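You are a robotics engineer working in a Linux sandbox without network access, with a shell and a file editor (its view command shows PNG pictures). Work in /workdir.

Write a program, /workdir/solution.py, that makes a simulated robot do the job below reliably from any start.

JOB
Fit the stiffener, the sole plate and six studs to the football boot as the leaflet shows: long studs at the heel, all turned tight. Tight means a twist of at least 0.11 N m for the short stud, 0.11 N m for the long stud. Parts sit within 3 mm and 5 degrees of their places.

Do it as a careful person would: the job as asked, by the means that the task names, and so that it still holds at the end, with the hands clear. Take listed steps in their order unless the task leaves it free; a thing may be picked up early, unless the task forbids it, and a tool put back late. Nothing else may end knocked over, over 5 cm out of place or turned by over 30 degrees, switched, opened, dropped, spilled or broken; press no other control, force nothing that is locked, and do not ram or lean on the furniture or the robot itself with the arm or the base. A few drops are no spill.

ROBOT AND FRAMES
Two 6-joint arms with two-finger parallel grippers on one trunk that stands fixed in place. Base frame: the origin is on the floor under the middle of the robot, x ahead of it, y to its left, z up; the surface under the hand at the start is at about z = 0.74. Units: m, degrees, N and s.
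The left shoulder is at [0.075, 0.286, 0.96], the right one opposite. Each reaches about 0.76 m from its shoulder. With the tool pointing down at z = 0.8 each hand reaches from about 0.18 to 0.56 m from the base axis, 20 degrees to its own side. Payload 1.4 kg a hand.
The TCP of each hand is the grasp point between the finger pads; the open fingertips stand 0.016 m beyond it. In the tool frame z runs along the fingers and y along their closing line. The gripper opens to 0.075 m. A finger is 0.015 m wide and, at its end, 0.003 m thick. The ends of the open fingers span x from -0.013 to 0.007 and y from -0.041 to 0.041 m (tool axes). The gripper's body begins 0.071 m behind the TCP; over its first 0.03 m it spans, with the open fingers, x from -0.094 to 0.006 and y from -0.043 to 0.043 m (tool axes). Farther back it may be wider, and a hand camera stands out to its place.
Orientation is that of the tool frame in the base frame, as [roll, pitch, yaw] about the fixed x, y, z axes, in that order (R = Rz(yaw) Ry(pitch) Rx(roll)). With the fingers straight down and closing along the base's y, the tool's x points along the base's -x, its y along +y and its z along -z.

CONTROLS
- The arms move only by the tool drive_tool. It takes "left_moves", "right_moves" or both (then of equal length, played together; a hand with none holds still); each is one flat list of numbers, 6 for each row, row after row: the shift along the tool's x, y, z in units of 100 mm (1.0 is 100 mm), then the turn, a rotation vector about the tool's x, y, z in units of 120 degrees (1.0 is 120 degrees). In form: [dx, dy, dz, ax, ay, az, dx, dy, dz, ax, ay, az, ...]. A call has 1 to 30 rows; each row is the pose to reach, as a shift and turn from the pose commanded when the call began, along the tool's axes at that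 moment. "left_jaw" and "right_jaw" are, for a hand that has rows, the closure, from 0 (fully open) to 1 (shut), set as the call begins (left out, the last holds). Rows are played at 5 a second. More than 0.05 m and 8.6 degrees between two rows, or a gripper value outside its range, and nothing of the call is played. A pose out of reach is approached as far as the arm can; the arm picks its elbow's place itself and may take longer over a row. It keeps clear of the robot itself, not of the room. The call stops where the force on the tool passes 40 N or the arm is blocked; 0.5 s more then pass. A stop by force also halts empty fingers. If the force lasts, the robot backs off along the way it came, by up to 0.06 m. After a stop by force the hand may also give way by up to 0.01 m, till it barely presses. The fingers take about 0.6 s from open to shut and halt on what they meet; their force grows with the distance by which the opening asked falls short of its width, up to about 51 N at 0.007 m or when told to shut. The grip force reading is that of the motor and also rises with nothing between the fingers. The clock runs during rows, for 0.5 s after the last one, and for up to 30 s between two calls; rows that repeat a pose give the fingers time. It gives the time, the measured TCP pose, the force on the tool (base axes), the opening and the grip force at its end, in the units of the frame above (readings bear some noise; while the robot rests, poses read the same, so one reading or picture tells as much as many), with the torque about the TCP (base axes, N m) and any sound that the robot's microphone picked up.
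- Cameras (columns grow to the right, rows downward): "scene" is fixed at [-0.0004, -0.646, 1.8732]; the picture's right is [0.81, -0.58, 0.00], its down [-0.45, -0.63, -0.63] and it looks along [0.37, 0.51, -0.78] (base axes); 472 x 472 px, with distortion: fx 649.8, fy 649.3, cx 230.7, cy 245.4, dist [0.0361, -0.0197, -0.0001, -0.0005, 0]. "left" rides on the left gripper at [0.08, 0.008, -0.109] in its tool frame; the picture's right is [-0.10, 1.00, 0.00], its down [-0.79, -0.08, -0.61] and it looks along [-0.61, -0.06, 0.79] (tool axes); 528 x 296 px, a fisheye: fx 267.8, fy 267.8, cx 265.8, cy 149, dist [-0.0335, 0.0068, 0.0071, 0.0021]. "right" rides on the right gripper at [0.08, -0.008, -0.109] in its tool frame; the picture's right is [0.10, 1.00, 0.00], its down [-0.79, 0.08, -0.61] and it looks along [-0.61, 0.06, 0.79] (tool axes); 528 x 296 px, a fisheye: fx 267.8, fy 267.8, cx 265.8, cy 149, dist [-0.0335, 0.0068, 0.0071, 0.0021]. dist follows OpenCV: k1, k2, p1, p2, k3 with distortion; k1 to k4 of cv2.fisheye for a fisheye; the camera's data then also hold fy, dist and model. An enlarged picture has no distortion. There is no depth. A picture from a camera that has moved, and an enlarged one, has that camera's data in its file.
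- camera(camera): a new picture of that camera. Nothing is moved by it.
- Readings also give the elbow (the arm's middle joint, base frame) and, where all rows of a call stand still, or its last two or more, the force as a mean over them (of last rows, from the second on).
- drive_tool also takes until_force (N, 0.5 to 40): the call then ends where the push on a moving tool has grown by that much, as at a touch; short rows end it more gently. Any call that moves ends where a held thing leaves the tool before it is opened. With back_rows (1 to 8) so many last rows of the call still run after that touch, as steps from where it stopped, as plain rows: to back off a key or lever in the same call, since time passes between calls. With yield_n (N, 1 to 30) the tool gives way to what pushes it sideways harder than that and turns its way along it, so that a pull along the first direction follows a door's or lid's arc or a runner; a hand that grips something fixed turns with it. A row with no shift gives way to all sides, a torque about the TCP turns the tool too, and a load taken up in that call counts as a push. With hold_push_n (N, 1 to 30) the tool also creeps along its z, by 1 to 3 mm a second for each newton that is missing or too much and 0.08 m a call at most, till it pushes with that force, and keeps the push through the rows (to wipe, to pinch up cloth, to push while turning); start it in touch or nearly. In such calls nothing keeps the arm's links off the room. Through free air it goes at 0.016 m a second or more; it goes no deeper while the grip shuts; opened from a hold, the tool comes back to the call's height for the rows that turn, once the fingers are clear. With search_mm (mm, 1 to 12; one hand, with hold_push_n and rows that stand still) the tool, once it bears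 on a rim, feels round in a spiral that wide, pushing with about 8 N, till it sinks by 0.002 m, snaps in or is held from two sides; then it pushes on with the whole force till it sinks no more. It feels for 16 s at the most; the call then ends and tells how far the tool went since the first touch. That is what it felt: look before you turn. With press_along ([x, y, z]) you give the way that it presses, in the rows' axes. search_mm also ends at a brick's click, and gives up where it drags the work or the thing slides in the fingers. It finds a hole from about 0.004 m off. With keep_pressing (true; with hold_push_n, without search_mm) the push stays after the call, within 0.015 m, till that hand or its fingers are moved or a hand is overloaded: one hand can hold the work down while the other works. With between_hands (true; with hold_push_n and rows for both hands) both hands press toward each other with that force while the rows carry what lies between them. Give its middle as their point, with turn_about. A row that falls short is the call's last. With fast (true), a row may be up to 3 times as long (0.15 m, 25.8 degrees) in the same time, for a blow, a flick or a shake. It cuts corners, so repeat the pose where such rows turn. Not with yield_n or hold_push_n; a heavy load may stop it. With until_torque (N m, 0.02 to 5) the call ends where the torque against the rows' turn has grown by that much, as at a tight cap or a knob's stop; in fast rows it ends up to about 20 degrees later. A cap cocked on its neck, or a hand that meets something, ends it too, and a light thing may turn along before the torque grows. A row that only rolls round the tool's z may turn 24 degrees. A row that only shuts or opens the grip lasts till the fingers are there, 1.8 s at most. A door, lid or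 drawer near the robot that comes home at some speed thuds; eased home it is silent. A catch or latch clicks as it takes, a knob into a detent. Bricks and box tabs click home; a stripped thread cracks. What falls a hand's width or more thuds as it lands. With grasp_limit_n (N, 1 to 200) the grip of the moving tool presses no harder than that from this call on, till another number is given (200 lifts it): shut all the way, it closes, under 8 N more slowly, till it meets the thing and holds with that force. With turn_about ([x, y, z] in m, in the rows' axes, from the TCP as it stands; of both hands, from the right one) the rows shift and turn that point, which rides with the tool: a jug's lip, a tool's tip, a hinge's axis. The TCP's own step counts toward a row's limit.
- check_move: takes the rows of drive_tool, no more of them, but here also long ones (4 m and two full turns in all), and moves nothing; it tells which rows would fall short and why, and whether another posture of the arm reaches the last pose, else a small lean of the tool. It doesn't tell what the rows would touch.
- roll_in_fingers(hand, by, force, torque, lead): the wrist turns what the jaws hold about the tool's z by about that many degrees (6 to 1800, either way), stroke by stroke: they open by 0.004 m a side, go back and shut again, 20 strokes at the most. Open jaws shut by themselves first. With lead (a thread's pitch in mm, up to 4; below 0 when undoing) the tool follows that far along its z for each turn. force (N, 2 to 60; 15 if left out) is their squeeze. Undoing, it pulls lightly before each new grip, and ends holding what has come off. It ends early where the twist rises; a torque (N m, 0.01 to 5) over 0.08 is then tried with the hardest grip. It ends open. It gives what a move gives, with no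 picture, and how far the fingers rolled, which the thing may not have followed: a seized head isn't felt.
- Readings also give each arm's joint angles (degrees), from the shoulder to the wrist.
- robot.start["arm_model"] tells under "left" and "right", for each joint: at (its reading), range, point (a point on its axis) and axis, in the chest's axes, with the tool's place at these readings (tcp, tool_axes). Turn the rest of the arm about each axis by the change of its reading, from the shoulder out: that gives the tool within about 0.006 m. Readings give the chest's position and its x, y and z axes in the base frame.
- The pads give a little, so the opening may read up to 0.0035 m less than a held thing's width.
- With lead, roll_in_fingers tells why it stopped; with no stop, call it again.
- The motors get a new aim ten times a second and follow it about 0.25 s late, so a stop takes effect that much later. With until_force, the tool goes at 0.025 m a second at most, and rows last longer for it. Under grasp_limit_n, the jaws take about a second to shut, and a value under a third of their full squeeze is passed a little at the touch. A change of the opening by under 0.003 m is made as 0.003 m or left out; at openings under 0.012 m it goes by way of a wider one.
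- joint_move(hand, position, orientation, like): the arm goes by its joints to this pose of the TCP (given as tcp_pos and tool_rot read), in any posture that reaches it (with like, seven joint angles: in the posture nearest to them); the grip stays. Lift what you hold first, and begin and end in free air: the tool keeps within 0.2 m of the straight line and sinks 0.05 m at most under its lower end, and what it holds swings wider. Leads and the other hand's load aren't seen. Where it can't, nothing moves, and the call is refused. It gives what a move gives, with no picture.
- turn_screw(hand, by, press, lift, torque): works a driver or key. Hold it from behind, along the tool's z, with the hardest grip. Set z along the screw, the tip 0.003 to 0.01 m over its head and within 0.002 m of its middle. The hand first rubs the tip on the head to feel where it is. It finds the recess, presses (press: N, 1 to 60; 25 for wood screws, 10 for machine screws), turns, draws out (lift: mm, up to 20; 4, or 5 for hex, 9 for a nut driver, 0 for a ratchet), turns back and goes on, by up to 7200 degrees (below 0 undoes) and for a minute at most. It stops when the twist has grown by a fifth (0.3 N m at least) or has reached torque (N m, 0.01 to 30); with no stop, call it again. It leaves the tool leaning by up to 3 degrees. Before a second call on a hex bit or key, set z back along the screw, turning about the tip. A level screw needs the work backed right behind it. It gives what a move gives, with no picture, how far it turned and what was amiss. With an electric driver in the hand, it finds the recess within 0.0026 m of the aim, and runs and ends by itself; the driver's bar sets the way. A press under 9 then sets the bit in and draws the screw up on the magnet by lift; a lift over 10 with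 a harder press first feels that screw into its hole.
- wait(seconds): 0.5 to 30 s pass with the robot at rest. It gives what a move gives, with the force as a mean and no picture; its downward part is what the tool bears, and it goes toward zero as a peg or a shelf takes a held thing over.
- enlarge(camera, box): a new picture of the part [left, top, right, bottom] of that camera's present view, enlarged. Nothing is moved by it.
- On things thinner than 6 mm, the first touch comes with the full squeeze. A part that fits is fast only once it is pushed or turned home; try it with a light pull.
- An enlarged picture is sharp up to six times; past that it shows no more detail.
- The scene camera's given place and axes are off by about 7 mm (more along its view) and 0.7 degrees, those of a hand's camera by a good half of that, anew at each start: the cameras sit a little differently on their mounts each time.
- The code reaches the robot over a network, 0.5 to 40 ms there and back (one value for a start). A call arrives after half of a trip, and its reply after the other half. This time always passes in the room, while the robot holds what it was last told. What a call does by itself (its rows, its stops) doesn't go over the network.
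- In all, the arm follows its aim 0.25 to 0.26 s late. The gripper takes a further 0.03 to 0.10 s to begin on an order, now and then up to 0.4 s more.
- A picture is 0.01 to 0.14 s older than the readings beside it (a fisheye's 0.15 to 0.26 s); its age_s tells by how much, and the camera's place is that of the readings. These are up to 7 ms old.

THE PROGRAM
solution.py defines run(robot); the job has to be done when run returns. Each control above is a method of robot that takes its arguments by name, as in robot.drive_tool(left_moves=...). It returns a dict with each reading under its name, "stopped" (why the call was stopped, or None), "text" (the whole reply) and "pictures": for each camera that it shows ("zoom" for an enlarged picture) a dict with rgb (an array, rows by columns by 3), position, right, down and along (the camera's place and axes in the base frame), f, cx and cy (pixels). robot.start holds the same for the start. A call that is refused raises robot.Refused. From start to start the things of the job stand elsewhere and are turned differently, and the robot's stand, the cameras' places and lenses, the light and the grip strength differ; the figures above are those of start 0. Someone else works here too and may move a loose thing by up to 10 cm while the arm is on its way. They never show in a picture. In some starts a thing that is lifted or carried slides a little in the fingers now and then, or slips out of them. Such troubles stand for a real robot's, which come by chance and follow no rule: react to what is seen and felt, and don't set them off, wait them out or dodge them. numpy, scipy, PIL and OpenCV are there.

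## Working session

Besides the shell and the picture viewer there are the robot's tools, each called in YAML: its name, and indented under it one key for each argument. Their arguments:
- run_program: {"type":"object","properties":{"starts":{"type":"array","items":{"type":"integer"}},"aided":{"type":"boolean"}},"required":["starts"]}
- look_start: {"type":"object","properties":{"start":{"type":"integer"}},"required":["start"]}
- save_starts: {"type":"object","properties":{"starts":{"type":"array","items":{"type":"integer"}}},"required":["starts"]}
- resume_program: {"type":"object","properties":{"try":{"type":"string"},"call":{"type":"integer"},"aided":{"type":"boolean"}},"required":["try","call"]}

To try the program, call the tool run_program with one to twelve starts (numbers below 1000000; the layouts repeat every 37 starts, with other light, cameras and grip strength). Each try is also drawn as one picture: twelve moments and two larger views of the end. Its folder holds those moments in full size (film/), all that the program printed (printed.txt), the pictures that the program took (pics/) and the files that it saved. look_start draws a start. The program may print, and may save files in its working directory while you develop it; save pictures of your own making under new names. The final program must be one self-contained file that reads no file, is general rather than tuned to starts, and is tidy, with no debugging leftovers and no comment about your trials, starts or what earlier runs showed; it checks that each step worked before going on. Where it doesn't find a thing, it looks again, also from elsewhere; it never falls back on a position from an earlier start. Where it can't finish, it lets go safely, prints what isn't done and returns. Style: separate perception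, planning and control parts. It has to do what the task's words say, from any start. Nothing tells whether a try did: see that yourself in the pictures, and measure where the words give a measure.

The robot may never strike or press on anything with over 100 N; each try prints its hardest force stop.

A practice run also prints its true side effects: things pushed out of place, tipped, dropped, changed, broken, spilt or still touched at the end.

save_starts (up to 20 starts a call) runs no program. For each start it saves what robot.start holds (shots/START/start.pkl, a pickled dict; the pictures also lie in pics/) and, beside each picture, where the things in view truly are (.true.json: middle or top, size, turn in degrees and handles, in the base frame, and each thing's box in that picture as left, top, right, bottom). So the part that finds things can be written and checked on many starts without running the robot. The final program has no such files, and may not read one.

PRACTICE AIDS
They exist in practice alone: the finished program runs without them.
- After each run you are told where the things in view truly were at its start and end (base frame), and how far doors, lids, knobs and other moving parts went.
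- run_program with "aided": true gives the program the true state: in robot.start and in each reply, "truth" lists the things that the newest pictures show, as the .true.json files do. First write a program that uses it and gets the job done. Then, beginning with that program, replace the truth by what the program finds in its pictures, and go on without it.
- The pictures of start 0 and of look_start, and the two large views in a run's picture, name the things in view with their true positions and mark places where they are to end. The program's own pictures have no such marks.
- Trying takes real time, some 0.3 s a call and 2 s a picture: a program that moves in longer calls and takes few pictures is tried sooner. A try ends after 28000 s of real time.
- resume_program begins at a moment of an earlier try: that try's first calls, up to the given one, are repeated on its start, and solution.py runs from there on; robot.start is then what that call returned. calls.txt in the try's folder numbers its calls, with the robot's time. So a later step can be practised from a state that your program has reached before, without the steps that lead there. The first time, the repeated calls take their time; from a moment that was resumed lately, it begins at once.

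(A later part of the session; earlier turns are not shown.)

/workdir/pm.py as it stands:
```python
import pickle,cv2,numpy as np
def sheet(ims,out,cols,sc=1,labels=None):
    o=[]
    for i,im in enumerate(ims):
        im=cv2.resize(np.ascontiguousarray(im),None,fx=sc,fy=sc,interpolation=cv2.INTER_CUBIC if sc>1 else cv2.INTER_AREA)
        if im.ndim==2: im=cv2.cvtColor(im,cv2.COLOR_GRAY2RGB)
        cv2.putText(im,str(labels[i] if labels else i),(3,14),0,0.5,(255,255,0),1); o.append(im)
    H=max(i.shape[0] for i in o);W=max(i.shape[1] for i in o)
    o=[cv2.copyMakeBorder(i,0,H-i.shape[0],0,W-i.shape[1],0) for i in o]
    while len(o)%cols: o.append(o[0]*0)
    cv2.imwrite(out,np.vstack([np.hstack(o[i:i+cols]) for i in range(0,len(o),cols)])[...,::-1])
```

```bash
cd /workdir; cat src/c_perception.py
```

```text
# ====================================================================== perception
# A model is a function of the eye's place (in the thing's frame) that lists the thing's edges.
# The shade of an edge is higher on its inner side, to the left of its tangents.

Edge = namedtuple("Edge", "points tangents shade weight")
Sighting = namedtuple("Sighting", "pose information support count")


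def _log(rgb, channel):
    return 60 * np.log(rgb[..., channel] + 20)


def shade_green(rgb):
    return _log(rgb, 1)


def shade_white(rgb):
    return _log(rgb, 0)


def shade_dark(rgb):
    return -0.75 * (_log(rgb, 0) + _log(rgb, 1))


def shade_red(rgb):
    return _log(rgb, 0) - _log(rgb, 1)


def shade_orange(rgb):
    return 1.5 * (_log(rgb, 0) - _log(rgb, 1))


def shade_brass(rgb):
    return 2 * (_log(rgb, 1) - _log(rgb, 2))


def shade_blue(rgb):
    return 1.5 * (_log(rgb, 2) - _log(rgb, 1)) + 0.5 * (rgb[..., 2] - rgb[..., 1])


def shade_steel(rgb):
    return _log(rgb, 2)


def joined(parts, shade, weight):
    return Edge(np.vstack([p[0] for p in parts]), np.vstack([p[1] for p in parts]), shade, weight)


def only(contour, keep):
    return contour[0][keep], contour[1][keep]


def boot_model(eye, pocket=True):
    rim = along_contour(at_height(SOLE_OUTLINE, 0), 6 * MM)
    inserts = [INSERT.moved(shift(*hole)).outline(eye, 2 * MM) for hole in HOLES]
    edges = [Edge(*only(rim, ~faces_eye(*rim, eye)), shade_red, 0.3), joined(inserts, shade_brass, 0.6)]
    if pocket:
        floor = along_contour(rounded_box(45.2, 12.95, 0.1, 0) * MM + POCKET, 3 * MM)
        lip = along_contour(rounded_box(46.1, 14.15, 0.1, 2) * MM + POCKET, 3 * MM)

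        def inside(points, z, half):
            spot = points + (eye - points) * ((z - points[:, 2]) / (eye[2] - points[:, 2]))[:, None]
            return (np.abs(spot - POCKET)[:, :2] < np.array(half) * MM).all(1)

        edges.append(joined([only(floor, inside(floor[0], 0, (46.1, 14.15))),
                             only(lip, inside(lip[0], POCKET[2], (45.2, 12.95)))], shade_green, 1.0))
    return edges


def stiffener_model(eye):
    return [joined([FLANGE.outline(eye, 2 * MM, [RIB]), RIB.outline(eye, 2 * MM, [FLANGE])], shade_blue, 1.0)]


def plate_model(eye):
    rim = along_contour(at_height(PLATE_OUTLINE, 2.5 * MM), 5 * MM)
    rim = only(rim, ~faces_eye(*rim, eye))
    slot = along_contour(rounded_box(37.6, 6.95, 2, 2.5) * MM + [POCKET[0], 0, 0], 4 * MM)
    slot = only(slot, faces_eye(*slot, eye))
    washers = [along_contour(ring(11 * MM, PLATE_TOP, 72, hole), 3 * MM) for hole in HOLES]
    edges = [Edge(*rim, shade_white, 0.3), Edge(*slot, shade_dark, 0.1), joined(washers, shade_dark, 1.0)]
    return unhidden(edges, eye, LUGS)


def stud_model(heel, hexagon=True, thread=False):
    flange, prism, tip = stud_solids(heel)
    shade = shade_dark if heel else shade_orange

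    def model(eye):
        foot = tip.outline(eye, 1.2 * MM)
        near = (foot[0][:, 2] < tip.corners[:, 2].min() + 0.1 * MM)
        edges = [Edge(*flange.outline(eye, 1.2 * MM, [prism, tip] + [STUD_THREAD] * thread), shade, 1.0),
                 Edge(*only(foot, near), shade_steel, 0.4)]
        if hexagon:
            edges.append(Edge(*prism.outline(eye, 1.0 * MM, [flange, tip]), shade, 1.0))
        return edges

    return model


def finger_model(gap):
    lines = [((4.5, 0.1, 15.86), (-4, 0.1, 15.86), 8), ((-7, 0.1, 14.18), (-19.5, 0.1, 0.18), 8),
             ((5.5, 6.66, -5), (5.5, 3.46, 13), 10), ((5.9, 2.1, 15.5), (5.9, 1.4, 15.5), 4)]
    parts = []
    for side in (-1, 1):
        for start, end, count in lines:
            points = np.linspace(start, end, count) * MM + [0, gap / 2, 0]
            tangent = np.subtract(end, start) / norm(np.subtract(end, start))
            parts.append((points * [1, side, 1], np.tile(tangent * [side, 1, side], (count, 1))))
    return lambda eye: [joined(parts, shade_dark, 1.0)]


def placed(model, frame):
    """The model as a part, at that frame, of a larger thing."""
    back = inverse(frame)
    return lambda eye: [Edge(carry(frame, e.points), e.tangents @ frame[:3, :3].T, e.shade, e.weight)
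                        for e in model(carry(back, eye))]


def together(*models):
    return lambda eye: [edge for model in models for edge in model(eye)]


def unhidden(edges, eye, solids):
    result = []
    for edge in edges:
        seen = np.ones(len(edge.points), bool)
        for solid in solids:
            seen &= ~solid.meets_rays(eye, edge.points, 0.5 * MM, reach=0.995)
        if seen.any():
            result.append(Edge(edge.points[seen], edge.tangents[seen], edge.shade, edge.weight))
    return result


class View:
    """A picture with its lens."""

    def __init__(self, picture):
        self.rgb = picture["rgb"].astype(np.float32)
        self.focal = np.array([picture["f"], picture.get("fy", picture["f"])])
        self.centre = np.array([picture["cx"], picture["cy"]]) - 0.5
        self.fisheye = picture["dist"] if picture.get("model") == "fisheye" else None
        self.size = np.array(self.rgb.shape[1::-1])

    def pixels(self, points):
        """Where points of the camera's frame lie in the picture."""
        if self.fisheye is None:
            return points[..., :2] / np.maximum(points[..., 2:], 1e-3) * self.focal + self.centre
        off = np.linalg.norm(points[..., :2], axis=-1, keepdims=True) + 1e-12
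        angle = np.arctan2(off, points[..., 2:])
        bent = angle * np.polyval(np.r_[self.fisheye[::-1], 1], np.minimum(angle, 1.3) ** 2)
        return points[..., :2] / off * bent * self.focal + self.centre

    def pixels_per_mm(self, points):
        depth = points[:, 2] if self.fisheye is None else np.linalg.norm(points, axis=1)
        return self.focal[0] * MM / np.maximum(depth, 0.05)

    def shows(self, pixels):
        return ((pixels > 2) & (pixels < self.size - 3)).all(-1)

    def project(self, frame, edge):
        """An edge's points in view, their pixels, outward normals and scale."""
        points = carry(frame, edge.points)
        pixels = self.pixels(points)
        ahead = self.pixels(carry(frame, edge.points + edge.tangents * 1e-4)) - pixels
        normals = ahead[:, ::-1] * [-1, 1] / (np.linalg.norm(ahead, axis=1, keepdims=True) + 1e-12)
        seen = self.shows(pixels) & (points[:, 2] > 0.02)
        return edge.points[seen], pixels[seen], normals[seen], self.pixels_per_mm(points[seen])


def sample(image, pixels):
    pixels = pixels.astype(np.float32)
    return cv2.remap(image, pixels[..., 0], pixels[..., 1], cv2.INTER_LINEAR, borderMode=cv2.BORDER_REPLICATE)


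def nearest_steps(view, shade, pixels, normals, reach):
    """Seeks along each normal, up to reach pixels, the place where the shade falls."""
    way = np.arange(-int(reach.max() + 5), int(reach.max() + 5) + 0.1, 0.5)
    line = pixels[:, None] + normals[:, None] * way[:, None]
    beside = normals[:, None, ::-1] * [1, -1]
    profile = shade(sum(sample(view.rgb, line + k * beside) for k in (-1, 0, 1)) / 3)
    fall = -2 * gaussian_filter1d(profile, 2, order=1, axis=1, mode="nearest")
    peak = np.zeros(fall.shape, bool)
    peak[:, 1:-1] = (fall[:, 1:-1] >= fall[:, :-2]) & (fall[:, 1:-1] > fall[:, 2:])
    merit = np.where(peak & (np.abs(way) <= reach[:, None]), fall * np.exp(-0.5 * (way / reach[:, None]) ** 2), 0)
    best, rows = np.clip(merit.argmax(1), 1, len(way) - 2), np.arange(len(pixels))
    before, at, after = fall[rows, best - 1], fall[rows, best], fall[rows, best + 1]
    offset = way[best] + 0.25 * (before - after) / np.minimum(before - 2 * at + after, -1e-6)
    return pixels + normals * offset[:, None], (merit[rows, best] > 0) & (at > 2.0)


def visible_edges(model, frame, blockers):
    back = inverse(frame)
    return unhidden(model(back[:3, 3]), back[:3, 3], [solid.moved(back) for solid in blockers])


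def slide(views, frame, model, blockers, reach_mm, turn=0.0):
    """Shifts the thing in its own plane, and turns it, to where its edges meet the picture's."""
    edges = visible_edges(model, frame, blockers)
    if not edges:
        return frame
    step = max(0.6, reach_mm / 9)
    ticks = np.arange(-round(reach_mm / step), round(reach_mm / step) + 1) * step * MM
    grid = np.array([(x, y, 0) for x in ticks for y in ticks])
    arm = max(np.linalg.norm(edge.points[:, :2], axis=1).max() for edge in edges)
    count = int(np.ceil(np.radians(turn) * arm / (1.5 * step * MM)))
    yaws = np.linspace(-turn, turn, 2 * count + 1) if count else [0.0]
    score = np.zeros((len(yaws), len(grid)))
    for view in views:
        blur = max(1.0, 0.6 * step * view.pixels_per_mm(frame[None, :3, 3])[0])
        slopes = {}
        for edge in edges:
            if edge.shade not in slopes:
                smooth = cv2.GaussianBlur(edge.shade(view.rgb), (0, 0), blur)
                slopes[edge.shade] = np.dstack(np.gradient(smooth * blur)[::-1])
            for k, yaw in enumerate(yaws):
                points, _, normals, _ = view.project(frame @ pose(rot_z(yaw)), edge)
                if len(points):
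                    pixels = view.pixels(carry(frame, grid[:, None] + points @ rot_z(yaw).T))
                    fall = -(sample(slopes[edge.shade], pixels) * normals).sum(-1)
                    score[k] += np.sqrt(edge.weight) * (np.clip(fall, -2, 8) * view.shows(pixels)).sum(1)
    k, j = np.unravel_index(score.argmax(), score.shape)
    return frame @ level(grid[j], yaws[k])


def align(views, frame, model, blockers, spread, reaches=(3, 2, 1.3, 0.8, 0.6)):
    """Fits the thing's pose in the camera's frame; spread says how far (mm, degrees) it may be from frame."""
    prior = np.diag(1 / np.r_[np.array(spread[:3]) * MM, np.radians(spread[3:])] ** 2)
    guess = inverse(frame)
    for reach in reaches:
        matches, sought = [], 0
        for edge in visible_edges(model, frame, blockers):
            for view in views:
                points, pixels, normals, scale = view.project(frame, edge)
                sought += len(points)
                if len(points):
                    found, good = nearest_steps(view, edge.shade, pixels, normals, np.clip(reach * scale, 1.5, 60))
                    weights = edge.weight * np.minimum(1, scale[good] / 3) ** 2
                    matches.append((view, points[good], found[good], normals[good] / scale[good, None], weights))
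        if sum(len(match[1]) for match in matches) < 6:
            return Sighting(frame, prior, 0.0, 0)

        def misfit(trial):
            return np.concatenate([((view.pixels(carry(trial, points)) - found) * normals).sum(1)
                                   for view, points, found, normals, _ in matches])

        weights = np.concatenate([match[4] for match in matches]) / max(0.25, 0.4 * reach) ** 2
        for _ in range(3):
            errors = misfit(frame)
            slope = np.array([misfit(frame @ from_twist(d)) - errors for d in np.eye(6) * 1e-6]).T / 1e-6
            robust = weights / (1 + (errors / max(0.2, 0.4 * reach)) ** 2) ** 2
            information = slope.T @ (slope * robust[:, None])
            pull = slope.T @ (robust * errors) + prior @ to_twist(guess @ frame)
            frame = frame @ from_twist(-np.linalg.solve(information + prior, pull))
    close = int((np.abs(misfit(frame)) < 0.4).sum())
    return Sighting(frame, information, close / sought, close)


def hexagon_turn(views, frame, heel, blockers):
    """The turn about its axis at which a stud's hexagon fits the pictures best."""
    flange, prism, tip = stud_solids(heel)
    shade = shade_dark if heel else shade_orange
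    angles = np.arange(0, 60, 2.5)
    score = np.zeros(len(angles))
    for view in views:
        blur = max(1.0, 0.2 * view.pixels_per_mm(frame[None, :3, 3])[0])
        slopes = np.dstack(np.gradient(cv2.GaussianBlur(shade(view.rgb), (0, 0), blur) * blur)[::-1])
        for k, angle in enumerate(angles):
            turned = frame @ pose(rot_z(angle))
            model = lambda eye: [Edge(*prism.outline(eye, 0.4 * MM, [flange, tip]), shade, 1.0)]
            for edge in visible_edges(model, turned, blockers):
                _, pixels, normals, _ = view.project(turned, edge)
                if len(pixels):
                    score[k] += np.clip(-(sample(slopes, pixels[None])[0] * normals).sum(1), 0, 10).sum()
    return angles[score.argmax()]
```

```bash
cd /workdir; cat src/d_planning.py src/e_control.py
```

```text
# ====================================================================== planning
# Joints: base, shoulder, elbow, wrist pitch, wrist yaw, wrist roll.

UPPER_ARM, FOREARM, WRIST = 0.264, np.array([0.245, 0, 0.06]), 0.074
HAND = np.array([0.044, 0, 0.1663])
FLANGE_TO_TOOL = np.array([[0, 0, 1.0], [0, 1, 0], [-1, 0, 0]])
BASE = {"left": np.array([0.06, 0.3, 0.96]), "right": np.array([0.06, -0.3, 0.96])}
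WRIST_RANGE = np.array([84, 84, 114])


def attitude(heading, pitch):
    """The tool's axes with upright pads, the fingers leaning from straight down by pitch toward heading."""
    return rot_z(heading) @ rot_y(-pitch) @ np.diag([-1.0, 1, -1])


def corner_pose(place, heading, pitch):
    """The tool's pose that puts the fingertips' lowest corners to both sides of that place."""
    return pose(attitude(heading, pitch), place) @ shift(*-FINGER_CORNER)


def bearing(side, place):
    return np.degrees(np.arctan2(place[1] - BASE[side][1], place[0] - BASE[side][0]))


def links(side, q):
    """The frames of the six joints."""
    steps = [pose(rot_z(q[0]), BASE[side]), pose(rot_y(q[1]), (0.02, 0, 0)), pose(rot_y(q[2] - 90), (0, 0, UPPER_ARM)),
             pose(rot_y(q[3]), FOREARM), pose(rot_z(q[4]), (WRIST, 0, 0)), pose(rot_x(q[5]) @ FLANGE_TO_TOOL)]
    frames = [steps[0]]
    for step in steps[1:]:
        frames.append(frames[-1] @ step)
    return frames


def forward(side, q):
    return links(side, q)[-1] @ shift(*HAND)


def solve_joints(side, tool):
    """The joints for a pose of the tool, or None if it is too far."""
    wrist = carry(tool, -HAND) - BASE[side]
    base = np.degrees(np.arctan2(wrist[1], wrist[0]))
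    fingers = rot_z(-base) @ tool[:3, 2]
    dip, yaw = np.arctan2(-fingers[2], fingers[0]), np.degrees(np.arcsin(fingers[1]))
    out, up = np.hypot(*wrist[:2]) - 0.02 - WRIST * np.cos(dip), wrist[2] + WRIST * np.sin(dip)
    fore = norm(FOREARM)
    cosine = (out ** 2 + up ** 2 - UPPER_ARM ** 2 - fore ** 2) / (2 * UPPER_ARM * fore)
    if abs(cosine) > 1:
        return None
    bend = np.arccos(cosine)
    shoulder = np.degrees(np.arctan2(out, up) - np.arctan2(fore * np.sin(bend), UPPER_ARM + fore * cosine))
    elbow = np.degrees(bend + np.arctan2(FOREARM[2], FOREARM[0]))
    rest = (rot_z(base) @ rot_y(np.degrees(dip)) @ rot_z(yaw)).T @ tool[:3, :3] @ FLANGE_TO_TOOL.T
    return np.array([base, shoulder, elbow, np.degrees(dip) - shoulder - elbow + 90, yaw,
                     np.degrees(np.arctan2(rest[2, 1], rest[1, 1]))])


def ease(q):
    """How many degrees a posture is from the nearest limit or from a straight elbow."""
    if q is None:
        return -np.inf
    return min(q[2] - 30, 150 - q[2], q[1] + 60, *(WRIST_RANGE - np.abs(q[3:])))


def weight_torques(side, q):
    """What the arm's own weight does at each joint, in N m."""
    frames = links(side, q)
    at = [frame[:3, 3] for frame in frames]
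    masses = [(1.3, (at[1] + at[2]) / 2, 1), (1.0, (at[2] + at[3]) / 2, 2), (0.45, 0.3 * at[3] + 0.7 * at[4], 3),
              (0.4, carry(frames[5], [0, 0, 0.03]), 4), (0.6, carry(frames[5], [0.025, 0, 0.08]), 5)]
    axes = [frame[:3, k] for frame, k in zip(frames, (2, 1, 1, 1, 2, 2))]
    levers = [sum(mass * (centre - at[j]) for mass, centre, link in masses if link >= j) for j in range(6)]
    return np.array([9.81 * (lever[0] * axis[1] - lever[1] * axis[0]) for lever, axis in zip(levers, axes)])


class Calibration:
    """Tells the true pose of a hand and its camera from the motors' readings.

    The unknowns are the joints' zeros, their sag under weight, the base joint's play, the camera's seat on the
    hand and the place of the boot, which stands still and serves as the target.
    """

    EXPECTED = np.r_[np.zeros(6), 0, 0.06, 0.2, 0.3, 0.3, 0, 0.2, np.zeros(6), np.zeros(4)]
    SPREAD = np.r_[np.full(6, 2.5), 1e-3, 0.05, 0.2, 0.4, 0.6, 1e-3, 0.1, 4, 4, 4, 0.4, 0.4, 0.4, 30, 30, 5, 5]

    def __init__(self, side, mount):
        self.side, self.given_mount = side, mount
        self.values = self.EXPECTED.copy()
        self.first_boot, self.fingers, self.records = None, None, []

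    def error(self, weight, slack, values=None):
        values = self.values if values is None else values
        return values[:6] + values[6:12] * weight - [values[12] * slack, 0, 0, 0, 0, 0]

    def tool(self, q, slack):
        return forward(self.side, q + self.error(weight_torques(self.side, q), slack))

    def readings_for(self, tool, slack):
        true = solve_joints(self.side, tool)
        if true is None:
            return None
        return true - self.error(weight_torques(self.side, true - self.values[:6]), slack)

    def mount(self, values=None):
        values = self.values if values is None else values
        return self.given_mount @ from_twist(np.r_[values[13:16] * MM, np.radians(values[16:19])])

    def boot(self, values=None):
        values = self.values if values is None else values
        return self.first_boot @ level(values[19:22] * MM, values[22])

    @staticmethod
    def _whitener(sighting, millimetres, degrees):
        spread = np.linalg.inv(sighting.information + np.eye(6))
        return np.linalg.cholesky(np.linalg.inv(
            spread + np.diag(np.r_[[millimetres * MM] * 3, [np.radians(degrees)] * 3] ** 2))).T

    def add_fingers(self, sighting):
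        self.fingers = (inverse(sighting.pose), self._whitener(sighting, 0.15, 1.0))
        self.solve()

    def add_boot(self, q, slack, sighting):
        if self.first_boot is None:
            seen = self.tool(q, slack) @ self.mount() @ sighting.pose
            self.first_boot = level([*seen[:2, 3], SOLE_Z], yaw_of(seen))
        self.records.append((q, weight_torques(self.side, q), slack, inverse(sighting.pose),
                             self._whitener(sighting, 0.4, 0.08)))
        self.solve()

    def _misfit(self, values):
        seat = inverse(self.mount(values))
        parts = [(values - self.EXPECTED) / self.SPREAD]
        if self.fingers:
            parts.append(self.fingers[1] @ to_twist(self.fingers[0] @ seat))
        for q, weight, slack, unseen, whitener in self.records:
            tool = forward(self.side, q + self.error(weight, slack, values))
            parts.append(whitener @ to_twist(unseen @ seat @ inverse(tool) @ self.boot(values)))
        return np.concatenate(parts)

    def solve(self):
        self.values = least_squares(self._misfit, self.values, loss="soft_l1", f_scale=2.0, x_scale=self.SPREAD,
                                    max_nfev=12).x


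def viewpoint(side, mount, target, swing, pitch, distance, clearance):
    """A pose from which the hand's camera sees the target, with the fingertips that far above it or more."""
    axes = attitude(bearing(side, target) + swing, pitch)
    best = None
    for slant in range(18, 50, 3):
        ray = axes @ rot_y(-slant) @ UP
        tool = pose(axes, target - distance * ray - axes @ mount[:3, 3])
        tool[2, 3] += max(0.0, target[2] + clearance - carry(tool, FINGER_CORNER)[2])
        comfort = min(12, ease(solve_joints(side, tool)))
        if best is None or comfort > best[0]:
            best = comfort, tool
    return best[1]


# ====================================================================== control

class Trouble(Exception):
    """A step cannot go on as it is."""


class Arm:
    """One arm with its camera. Poses are true ones, as far as the calibration knows."""

    def __init__(self, robot, side):
        self.robot, self.side = robot, side
        self.slack, self.q = 0.0, None
        picture = robot.start["pictures"][side]
        self.lens = View(picture)
        left, _, right = np.linalg.svd(np.array([picture["right"], picture["down"], picture["along"]]).T)
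        self.calibration = Calibration(side, inverse(self._read_pose(robot.start)) @ pose(left @ right, picture["position"]))
        self._take(robot.start)
        self.aim = self.q.copy()
        self.lag = {1: np.array([0.33, 0.85, 0.8, 1.0, 0.65, 0.6]), -1: -np.array([0.33, 1.45, 1.4, 1.0, 0.65, 0.6])}
        self.kick = {1: np.array([0.8, 2.0, 1.1, 1.5, 1.2, 1.1]), -1: np.array([0.8, 2.4, 1.7, 1.5, 1.2, 1.1])}

    # ---- readings

    def _read_pose(self, reply):
        rotation = Rotation.from_euler("xyz", reply[self.side + "_tool_rot"], degrees=True).as_matrix()
        return pose(rotation, reply[self.side + "_tcp_pos"])

    def _take(self, reply):
        """Reads the joints, refined by the tool's place, which is told more finely than they are."""
        angles = np.array(reply[self.side + "_joint angles"])[[0, 1, 3, 4, 5, 6]] - [0, 0, 0, 0, 90, 0]
        q = angles * ([-1, 1, 1, 1, 1, -1] if self.side == "left" else [1, 1, 1, 1, -1, 1])
        tool = forward(self.side, q)
        slope = np.array([forward(self.side, q + d)[:3, 3] - tool[:3, 3] for d in np.eye(6) * 0.01]).T * 100
        miss = np.array(reply[self.side + "_tcp_pos"]) - tool[:3, 3]
        q = q + slope.T @ np.linalg.solve(slope @ slope.T + 1e-6 * np.eye(3), miss)
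        if self.q is not None:
            self.slack = float(np.clip(self.slack + (q[0] - self.q[0]) / max(0.05, self.calibration.values[12]), -1, 1))
        self.q = q
        self.gap = reply[self.side + "_finger_gap"]
        self.force = np.array(reply[self.side + "_force"])
        self.moment = np.array(reply[self.side + "_moment"])
        self.reply = reply

    @property
    def tool(self):
        return self.calibration.tool(self.q, self.slack)

    @property
    def camera(self):
        return self.tool @ self.calibration.mount()

    @property
    def rest(self):
        """How far the aim lies from a joint that no spring pulls."""
        return (self.lag[1] + self.lag[-1]) / 2

    def joints_for(self, tool, start=None):
        """The readings that give this pose when the arm comes from start."""
        q = self.calibration.readings_for(tool, 0.0)
        if ease(q) < -3:
            raise Trouble("a pose is out of reach of the %s arm" % self.side)
        play = self.calibration.values[12]
        link = (self.q[0] - play * self.slack) if start is None else start[0]
        q[0] += play * np.sign(q[0] - link)
        return q

    # ---- moves

    def play(self, aims, gap=None, **options):
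        """Sends aims for the joints as rows, 30 to a call."""
        for first in range(0, len(aims), 30):
            back = inverse(forward(self.side, self.aim))
            twists = np.array([to_twist(back @ forward(self.side, q)) for q in aims[first:first + 30]])
            options[self.side + "_moves"] = np.c_[twists[:, :3] * 10, np.degrees(twists[:, 3:]) / 120].ravel().tolist()
            if gap is not None:
                options[self.side + "_jaw"] = float(np.clip(1 - gap / 0.075, 0, 1))
            self._take(self.robot.drive_tool(**options))
            self.aim = np.array(aims[first:first + 30][-1], float)
            if self.reply["stopped"] or "out of reach" in self.reply["text"]:
                raise Trouble("the %s arm was stopped (%s)" % (self.side, self.reply["stopped"] or "out of reach"))

    def rows(self, aims, pace=1.0):
        """Rows from the present aim through these aims, as long as the pace allows."""
        result, last = [], self.aim
        for aim in aims:
            count = 1
            while True:
                between = np.linspace(last, aim, count + 1)
                frames = [forward(self.side, q) for q in between]
                steps = np.array([to_twist(inverse(a) @ b) for a, b in zip(frames, frames[1:])])
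                excess = max(np.linalg.norm(steps[:, :3], axis=1).max() / (0.045 * pace),
                             np.degrees(np.linalg.norm(steps[:, 3:], axis=1).max()) / (8 * pace))
                if excess <= 1:
                    break
                count = max(count + 1, int(count * excess))
            result += list(between[1:])
            last = aim
        return result

    def led(self, way):
        """Aims that lead the joints along a way of readings by as much as friction holds them back."""
        aims, last = [], self.q
        for q in way:
            share = np.clip((q - last) / 0.3, -1, 1)
            aims.append(q + self.rest + share * (self.lag[1] - self.rest))
            last = q
        return aims

    def move(self, *tools, pace=1.0, gap=None, hold=1, **options):
        """Goes through the poses, straight in the joints from one to the next."""
        way = []
        for tool in tools:
            way.append(self.joints_for(tool, way[-1] if way else None))
        self.move_joints(way, pace, gap, hold, **options)

    def move_joints(self, way, pace=1.0, gap=None, hold=1, **options):
        travel = way[-1] - (way[-2] if len(way) > 1 else self.q)
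        aims = self.rows(self.led(way), pace)
        self.play(aims + aims[-1:] * hold, gap, **options)
        for j in np.nonzero(np.abs(travel) > 3)[0]:
            lag = self.lag[int(np.sign(travel[j]))]
            lag[j] += 0.25 * np.clip(self.aim[j] - self.q[j] - lag[j], -0.5, 0.5)

    def nudge(self, change):
        """Moves joints by less than their friction would let them, with one short kick each."""
        before, pulse = self.q.copy(), np.zeros(6)
        change = np.clip(change, -0.9, 0.9)
        for j in np.nonzero(change)[0]:
            sign = int(np.sign(change[j]))
            pulse[j] = sign * self.kick[sign][j] + change[j] / 0.6
        peak, after = np.where(pulse, before + pulse, before + self.rest), before + change + self.rest
        if len(self.rows([peak, after], 1.05)) > 2 and np.count_nonzero(change) > 1:
            first = np.where(np.arange(6) == np.argmax(np.abs(pulse) * [1, 2, 1, 0.5, 0.5, 0.1]), change, 0)
            self.nudge(first)
            return self.nudge(change - first)
        self.play(self.rows([peak, after], 1.05))
        for j in np.nonzero(change)[0]:
            sign = int(np.sign(change[j]))
            went = (self.q[j] - before[j]) * sign
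            short = abs(change[j]) - went
            self.kick[sign][j] += 0.15 + 0.5 * short if went < 0.04 else np.clip(0.6 * short, -0.3, 0.3)
            self.kick[sign][j] = np.clip(self.kick[sign][j], 0.3, 3.4)

    def settle(self, goal, point=FINGER_CORNER, within=(0.5, 0.5, 0.7), degrees=0.7, tries=10):
        """Brings a point of the tool to its place in the goal pose: outward, sideways and upward within mm."""
        place, axes = carry(goal, point), rot_z(self.q[0]).T
        for _ in range(tries):
            wanted = self.joints_for(goal) - self.q
            change = np.where((np.abs(wanted) > degrees) & (np.arange(6) > 2), wanted, 0)
            miss = axes @ (place - carry(self.tool, point))
            if not change.any() and (np.abs(miss) < np.array(within) * MM).all():
                return True

            def spot(q):
                return axes @ carry(self.calibration.tool(q, self.slack), point)

            here = spot(self.q + change)
            slope = np.array([spot(self.q + change + d) - here for d in np.eye(6)[:3] * 0.01]).T * 100
            change[:3] = np.linalg.solve(slope, axes @ place - here)
            change[:3] *= (np.abs(slope * change[:3]) > 0.5 * MM * np.array(within)[:, None]).any(0)
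            change[0] += self.calibration.values[12] * (np.sign(change[0]) - self.slack) * (change[0] != 0)
            if np.abs(change).max() > 1.8:
                self.move_joints([self.q + change])
            else:
                self.nudge(change)
        return False

    def grip(self, gap, newtons=None, rows=3):
        options = {} if newtons is None else {"grasp_limit_n": newtons}
        self.play([self.aim] * rows, gap, **options)

    # ---- pictures

    def picture(self):
        return View(self.robot.camera(camera=self.side)["pictures"][self.side])

    def close_up(self, points, margin=8 * MM):
        """An enlarged picture of these places."""
        points = carry(inverse(self.camera), points)
        pixels = self.lens.pixels(points)
        border = margin / MM * self.lens.pixels_per_mm(points).max()
        low, high = np.maximum(pixels.min(0) - border, 0), np.minimum(pixels.max(0) + border, self.lens.size)
        half = np.clip((high - low) / 2, 44, self.lens.size / 2)
        middle = np.clip((low + high) / 2, half, self.lens.size - half)
        box = [int(v) for v in np.r_[middle - half, middle + half]]
        return View(self.robot.enlarge(camera=self.side, box=box)["pictures"]["zoom"])

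    def blockers(self, solids=()):
        """The gripper and these bodies of the base frame, in the camera's frame."""
        seat, back = inverse(self.calibration.mount()), inverse(self.camera)
        return [solid.moved(seat) for solid in gripper_solids(self.gap)] + [solid.moved(back) for solid in solids]

    def locate(self, views, model, guess, spread, reach_mm=0, turn=0, solids=()):
        """Fits a thing near the guessed pose; the sighting's pose is in the base frame."""
        camera, blockers = self.camera, self.blockers(solids)
        frame = inverse(camera) @ guess
        if reach_mm:
            frame = slide(views, frame, model, blockers, reach_mm, turn)
        sighting = align(views, frame, model, blockers, spread)
        return sighting._replace(pose=camera @ sighting.pose)
```

```bash
cd /workdir; cat dbg.py exp1.py ov.py; ls runs; cat runs/013_start1/printed.txt | head -150
```

```text
import pickle, time, os
np.set_printoptions(precision=2, suppress=True, linewidth=220)
_N = [0]
def show(arm, views, tag, *things):
    """things: (model, base pose)"""
    back = inverse(arm.camera)
    for view in views:
        im = view.rgb.astype(np.uint8).copy()
        for model, frame in things:
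            for edge in visible_edges(model, back @ frame, arm.blockers()):
                for p in view.project(back @ frame, edge)[1]:
                    cv2.circle(im, tuple(int(round(v * 16)) for v in p), 14, (0, 255, 0), -1, cv2.LINE_AA, 4)
        _N[0] += 1
        cv2.imwrite('o%03d_%s.jpg' % (_N[0], tag), im[::-1, ::-1, ::-1], [cv2.IMWRITE_JPEG_QUALITY, 92])
def fmt(T):
    return '%s yaw %.1f tilt %.1f' % (T[:3, 3] * 1e3, yaw_of(T), tilt_of(T))

VIEWS=[(0,0,18,.25),(.04,35,25,.2),(.04,-35,25,.2),(-.03,0,42,.2),(.03,40,40,.18),(.03,-40,40,.18),(.08,0,10,.2)]
def calibrate_fingers(arm):
    tips = [carry(arm.tool, [0, s * arm.gap / 2, 0.008]) for s in (-1, 1)]
    views = [arm.close_up([tip], 15 * MM) for tip in tips]
    model = finger_model(arm.gap)
    corner = shift(*FINGER_CORNER)
    seat = inverse(arm.calibration.mount())
    facing = pose(position=(seat @ corner)[:3, 3])
    frame = slide(views, facing, placed(model, inverse(facing) @ seat), [], 11) @ inverse(facing) @ seat
    s = align(views, frame, model, [], (6, 6, 6, .5, .5, .5), (4, 3, 2, 1.3, .8, .5))
    arm.calibration.add_fingers(s)
    print('fingers', s.support, s.count, arm.calibration.values[13:19])

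def sight_boot(arm, guess, reach, turn):
    views = [arm.close_up(carry(guess, at_height(SOLE_OUTLINE, 0)), 10 * MM)]
    s = arm.locate(views, boot_model, guess, (10, 10, 10, 4, 4, 4), reach, turn)
    if s.support < .6:
        s = arm.locate(views, boot_model, s.pose, (10, 10, 10, 4, 4, 4), 6, 1)
    print('boot', fmt(s.pose), round(s.support, 2), s.count, views[0].size, arm.q, arm.slack)
    show(arm, views, 'boot', (boot_model, s.pose))
    if s.support > .5:
        arm.calibration.add_boot(arm.q, arm.slack, s._replace(pose=inverse(arm.camera) @ s.pose))
        print('   ', arm.calibration.values)

def run(robot):
    arms = {s: Arm(robot, s) for s in ('left', 'right')}
    def park(a):
        k = 1 if a.side == 'left' else -1
        a.move(pose(attitude(k * 20, 0), (0.25, k * 0.45, 1.0)))
    for a in arms.values():
        park(a); calibrate_fingers(a)
    boot = level((.535, 0, SOLE_Z), -90)
    for side, k in (('right', -1), ('left', 1)):
        a = arms[side]
        for n, (x, dh, pitch, d) in enumerate(VIEWS):
            a.move(viewpoint(side, a.calibration.mount(), carry(boot, [-k * x, 0, 0]), dh, pitch, d, .04), hold=2)
            t = time.process_time()
            sight_boot(a, a.calibration.boot() if a.calibration.first_boot is not None else boot, 25 if n < 2 else 8, 5 if n < 2 else 1)
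            print('    cpu', time.process_time() - t)
        print(a.lag)
        pickle.dump(a.calibration.__dict__, open('cal_%s.pkl' % side, 'wb'))
        rng = np.random.default_rng(0)
        for n in range(8 if side == 'right' else 0):
            g = corner_pose(np.array((.54, -.06, .89)) + rng.normal(size=3) * [.015, .015, .002], 28 + rng.normal() * 15, 42)
            a.move(shift(z=.03) @ g, g); t = a.reply['t']; m0 = carry(a.tool, FINGER_CORNER) - carry(g, FINGER_CORNER)
            ok = a.settle(g)
            print('settle', ok, m0 * 1e3, (carry(a.tool, FINGER_CORNER) - carry(g, FINGER_CORNER)) * 1e3, round((a.reply['t'] - t), 1), a.kick[1], a.kick[-1])
            b = a.calibration.boot(); views = [a.close_up(carry(b, at_height(HOLES, 0)), 10 * MM)]
            s = a.locate(views, boot_model, b, (3, 3, 3, 1, 1, 1), 4)
            c = carry(a.tool, FINGER_CORNER)
            print('     vision', (carry(b @ inverse(s.pose), c) - c) * 1e3, round(s.support, 2), a.slack)
        a.move(shift(z=.05) @ a.tool); park(a)
import sys,glob,cv2,os
from pm import sheet
d=sys.argv[1]; d=d if os.path.isdir(d) else sorted(glob.glob('runs/%s*'%d))[-1]
F=sorted(glob.glob(d+'/o*%s*.jpg'%(sys.argv[2] if len(sys.argv)>2 else '')))
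if len(sys.argv)>3: F=eval('F[%s]'%sys.argv[3])
cols=int(sys.argv[4]) if len(sys.argv)>4 else 4
ims=[cv2.imread(f)[...,::-1] for f in F]
sheet(ims,'v/a.png',cols,min(1.5,2000/cols/max(i.shape[1] for i in ims)),[os.path.basename(f)[1:-4] for f in F]); print(len(F))
003_start1
004_start1
005_start1
006_start1
007_start1
008_start1
009_start13
009_start14
009_start20
009_start21
009_start23
009_start30
009_start31
009_start35
010_start1
011_start1
012_start1
013_start1
fingers 1.0 60 [ 0.42  1.79  6.07 -0.03 -0.02  0.05]
fingers 1.0 60 [ 0.54 -4.12  0.67  0.09 -0.01  0.05]
boot [528.08 -15.49 850.84] yaw -87.4 tilt 2.5 0.46 108 [528 528] [33.81 44.28 46.28 68.79 -0.3   1.  ] 1.0
    cpu 0.18590528099999992
boot [526.09 -11.98 845.83] yaw -89.0 tilt 4.2 0.78 182 [528 528] [ 25.47  48.44  42.47  66.07  14.99 -35.  ] -1.0
    [ -0.34  -0.65  -0.98  -1.8    2.05   0.23  -0.     0.06   0.17   0.28   0.29   0.     0.2    0.55  -4.3    0.67   0.02  -0.01   0.05 -12.87  12.65   0.78   0.18]
    cpu 0.25897713099999986
boot [538.47   1.44 863.68] yaw -89.0 tilt 1.7 0.56 132 [528 528] [ 33.79  50.09  44.69  67.5  -17.6   36.5 ] 1.0
    [ -0.53  -1.24  -0.52  -2.15   2.78  -0.07  -0.     0.05   0.21   0.32   0.47  -0.     0.25   0.39  -2.58   0.69   0.73   0.06   0.05 -13.4   10.99   3.08   0.59]
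    cpu 0.1986950059999999
boot [537.87   2.59 865.29] yaw -87.9 tilt 1.7 0.6 143 [528 528] [36.52 33.07 79.56 27.48 -3.39  0.8 ] 1.0
    [ -0.44  -1.52   0.32  -2.62   2.71   0.49   0.     0.07   0.16   0.13   0.72  -0.     0.28   0.87  -2.41   0.62   0.81  -0.15   0.01 -14.41  11.15   1.37   0.05]
    cpu 0.22512296799999998
boot [532.85   6.58 863.98] yaw -88.2 tilt 0.3 0.92 234 [528 528] [ 22.78  39.2   67.8   44.6   25.19 -39.5 ] -1.0
    [ -0.5   -0.81  -1.3   -1.86   2.97   0.71  -0.     0.06   0.17   0.49   2.37  -0.     0.21   1.56  -2.77   0.55   0.65  -0.41  -0.27 -16.65  11.8    3.    -0.12]
    cpu 0.18021554000000006
boot [537.6    4.75 864.67] yaw -89.5 tilt 0.1 0.62 148 [528 528] [ 38.01  41.47  64.59  46.2  -31.5   39.3 ] 1.0
    [ -0.46  -0.77  -1.35  -1.7    2.85   0.82  -0.     0.06   0.14   0.58   2.55  -0.     0.19   1.51  -2.86   0.57   0.61  -0.39  -0.24 -16.74  11.79   3.37  -0.28]
    cpu 0.16728317599999998
boot [536.05   7.64 866.53] yaw -88.9 tilt 1.1 0.73 97 [528 528] [26.   45.62 53.9  72.79 -3.2   0.  ] -1.0
    [ -0.43  -0.61  -1.95  -1.42   2.67   0.94  -0.     0.06   0.13   0.77   1.71  -0.     0.09   1.62  -2.9    0.63   0.6   -0.46  -0.14 -17.57  12.87   5.38  -0.41]
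    cpu 0.2198922929999998
{1: array([0.29, 1.23, 0.81, 0.93, 0.71, 0.75]), -1: array([-0.22, -1.44, -1.39, -0.87, -0.76, -0.68])}
settle True [-2.41 -2.3  -5.11] [-0.01 -0.28 -0.26] 5.6 [0.8  1.98 1.   1.5  1.2  1.1 ] [0.79 2.4  1.67 1.5  1.2  1.1 ]
     vision [-0.25 -1.13  0.8 ] 0.83 -0.43899501110881367
settle True [-4.17  1.44 -4.34] [-0.37 -0.33 -0.4 ] 6.6 [0.79 2.14 0.97 1.5  1.26 1.1 ] [0.83 2.45 1.89 1.5  1.2  1.05]
     vision [-0.68  0.12  0.67] 0.86 0.3900592335144515
settle True [-3.83  1.87 -5.17] [ 0.02 -0.29  0.21] 3.7 [0.79 2.11 0.97 1.5  1.26 1.1 ] [0.99 2.22 2.02 1.5  1.2  1.05]
     vision [-0.28 -1.59  0.69] 0.86 -1.0
settle True [-4.08 -1.78 -4.57] [-0.    0.09  0.19] 6.9 [0.81 1.94 0.97 1.5  1.26 1.1 ] [1.25 2.21 2.17 1.5  1.2  1.05]
     vision [-0.54 -0.15  1.14] 0.65 1.0
settle True [-2.57  0.31 -4.51] [-0.1   0.25  0.63] 2.8 [0.81 1.94 0.88 1.5  1.26 1.1 ] [1.11 2.26 1.87 1.5  1.2  1.05]
     vision [-1.48  1.08  0.69] 0.86 1.0
settle True [-1.91 -2.18 -3.96] [ 0.12 -0.25  0.21] 9.3 [0.8  1.92 1.22 1.5  1.26 1.11] [1.02 2.4  1.89 1.5  1.2  1.05]
     vision [-0.08 -1.1   0.67] 0.78 -1.0
settle False [ 0.33 -3.5  -5.92] [1.83 0.64 1.57] 10.5 [0.84 2.06 1.1  1.5  1.26 1.16] [0.81 2.44 1.72 1.5  1.17 1.05]
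     vision [-0.19 -0.65  0.44] 0.75 -1.0
settle False [-0.43  3.21 -1.64] [0.9  0.22 0.96] 9.3 [0.76 1.86 1.47 1.5  1.26 1.16] [0.84 2.3  1.59 1.5  1.17 1.05]
     vision [-0.46 -0.7   0.87] 0.81 0.1406454019317514
boot [527.99   6.31 856.12] yaw -86.3 tilt 0.8 0.64 149 [528 528] [-34.14  42.14  48.77  68.44   0.49  -1.  ] -1.0
    [-0.08 -0.53 -0.21  0.19  0.45  0.16 -0.    0.06  0.19  0.3   0.3  -0.    0.2   0.41  1.81  6.07 -0.03 -0.01  0.06 -0.55  1.81 -0.37 -0.08]
    cpu 0.22948651600000014
boot [530.05   2.32 862.73] yaw -86.6 tilt 1.2 0.55 132 [528 528] [-33.89  48.02  45.52  64.01  15.3  -37.5 ] 0.28067243929538455
    [ 0.56 -0.96  0.38  0.29 -0.77  2.78 -0.    0.05  0.2   0.3   0.24  0.    0.06  0.48  1.92  6.1   0.02 -0.05  0.14 -1.12 -0.5   0.36 -2.48]
    cpu 0.256726923
boot [525.33   5.1  865.41] yaw -89.4 tilt 0.5 0.79 183 [528 528] [-25.94  47.34  47.79  64.07 -14.11  32.6 ] 1.0
    [ 0.45  0.17 -1.05  0.39 -0.46  2.12 -0.    0.06  0.15  0.31  0.78  0.   -0.09 -0.27  2.23  6.01  0.16  0.28  0.26  2.09  3.63 -0.92 -1.93]
    cpu 0.18175957799999987
boot [529.09   0.72 862.68] yaw -88.9 tilt 1.3 0.56 135 [528 528] [-36.07  30.4   82.62  24.22   0.81  -2.8 ] -1.0
    [ 0.81 -0.52 -0.33  0.16 -0.91  3.86 -0.    0.05  0.2   0.46  1.09  0.    0.01  0.8   2.7   5.96  0.38 -0.22  0.1  -0.44  1.35  0.3  -3.73]
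    cpu 0.2808860879999999
boot [526.8    5.37 861.95] yaw -89.7 tilt 0.4 0.58 137 [528 528] [-38.79  40.2   65.7   43.    29.7  -44.2 ] -1.0
    [ 0.83 -0.71  0.02  0.43 -0.92  3.7   0.    0.05  0.11  0.6   0.29  0.    0.02  1.14  2.83  6.08  0.43 -0.38  0.14 -0.7   0.26  2.   -3.69]
    cpu 0.26798412199999966
boot [527.74   6.86 866.3 ] yaw -90.4 tilt 0.2 0.72 173 [528 528] [-23.22  37.93  71.32  39.9  -27.1   35.6 ] 1.0
    [ 0.82 -0.76 -0.06  0.67 -0.79  3.71 -0.    0.05  0.13  0.55  0.73  0.    0.    1.13  2.44  6.06  0.27 -0.36  0.1  -1.54 -0.27  2.2  -3.78]
    cpu 0.17849680499999998
boot [526.38   5.6  865.03] yaw -89.8 tilt 0.6 0.66 104 [528 528] [-26.42  45.5   53.11  70.01   1.19  -4.7 ] -1.0
    [ 0.8   0.03 -1.07  0.65 -0.83  3.54 -0.    0.03  0.21  0.55  0.85  0.    0.04  0.94  2.42  6.08  0.26 -0.27  0.08  0.13  1.05 -0.2  -3.51]
    cpu 0.15667489100000065
{1: array([0.23, 1.12, 0.92, 1.06, 0.71, 0.72]), -1: array([-0.24, -1.51, -1.25, -1.12, -0.77, -0.7 ])}
```

View /workdir/start0/pics/000_scene.png

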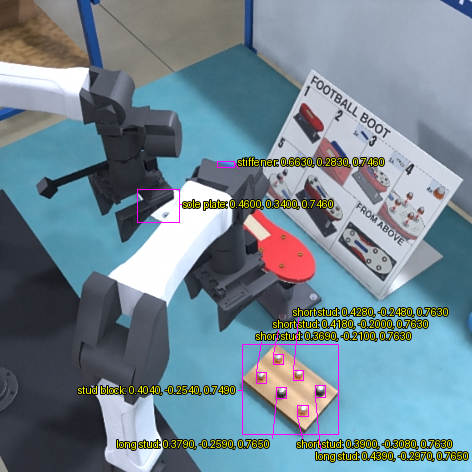

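```bash
cd /workdir; ls runs/013_start1 runs/013_start1/film | head -60; cat shots/1/pics/000_scene.true.json | head -80; cat pm.py; python ov.py 013 boot 3:7 2
```

```text
runs/013_start1:
cal_left.pkl
cal_right.pkl
calls.txt
film
film.png
o001_boot.jpg
o002_boot.jpg
o003_boot.jpg
o004_boot.jpg
o005_boot.jpg
o006_boot.jpg
o007_boot.jpg
o008_boot.jpg
o009_boot.jpg
o010_boot.jpg
o011_boot.jpg
o012_boot.jpg
o013_boot.jpg
o014_boot.jpg
pics
printed.txt
solution.py

runs/013_start1/film:
00_0s.png
01_12s.png
02_26s.png
03_33s.png
04_44s.png
05_55s.png
06_66s.png
07_77s.png
08_88s.png
09_96s.png
10_110s.png
11_121s.png
{"time_s": 0.0, "things": [{"name": "stiffener", "centre": [0.495, 0.224, 0.746], "size": [0.09, 0.026, 0.012], "yaw": -111.0, "tilt": 0, "foot_top_z": [0.74, 0.752], "box": [167, 198, 189, 229]}, {"name": "sole plate", "centre": [0.362, 0.278, 0.746], "size": [0.28, 0.099, 0.012], "yaw": -75.0, "tilt": 0, "foot_top_z": [0.74, 0.752], "box": [62, 195, 169, 261]}, {"name": "short stud", "centre": [0.51, -0.268, 0.763], "size": [0.019, 0.019, 0.02], "yaw": -97.0, "tilt": 0, "foot_top_z": [0.753, 0.773], "box": [342, 354, 353, 364]}, {"name": "short stud", "centre": [0.499, -0.367, 0.763], "size": [0.019, 0.019, 0.02], "yaw": -97.0, "tilt": 0, "foot_top_z": [0.753, 0.773], "box": [380, 398, 392, 410]}, {"name": "short stud", "centre": [0.56, -0.274, 0.763], "size": [0.019, 0.019, 0.02], "yaw": -97.0, "tilt": 0, "foot_top_z": [0.753, 0.773], "box": [363, 340, 374, 351]}, {"name": "short stud", "centre": [0.554, -0.323, 0.763], "size": [0.019, 0.019, 0.02], "yaw": -97.0, "tilt": 0, "foot_top_z": [0.753, 0.773], "box": [382, 361, 393, 373]}, {"name": "long stud", "centre": [0.505, -0.317, 0.765], "size": [0.019, 0.019, 0.024], "yaw": -97.0, "tilt": 0, "foot_top_z":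 [0.753, 0.777], "box": [361, 374, 372, 387]}, {"name": "long stud", "centre": [0.548, -0.373, 0.765], "size": [0.019, 0.019, 0.024], "yaw": -97.0, "tilt": 0, "foot_top_z": [0.753, 0.777], "box": [402, 382, 414, 395]}]}import pickle,cv2,numpy as np
def sheet(ims,out,cols,sc=1,labels=None):
    o=[]
    for i,im in enumerate(ims):
        im=cv2.resize(np.ascontiguousarray(im),None,fx=sc,fy=sc,interpolation=cv2.INTER_CUBIC if sc>1 else cv2.INTER_AREA)
        if im.ndim==2: im=cv2.cvtColor(im,cv2.COLOR_GRAY2RGB)
        cv2.putText(im,str(labels[i] if labels else i),(3,14),0,0.5,(255,255,0),1); o.append(im)
    H=max(i.shape[0] for i in o);W=max(i.shape[1] for i in o)
    o=[cv2.copyMakeBorder(i,0,H-i.shape[0],0,W-i.shape[1],0) for i in o]
    while len(o)%cols: o.append(o[0]*0)
    cv2.imwrite(out,np.vstack([np.hstack(o[i:i+cols]) for i in range(0,len(o),cols)])[...,::-1])
4
```

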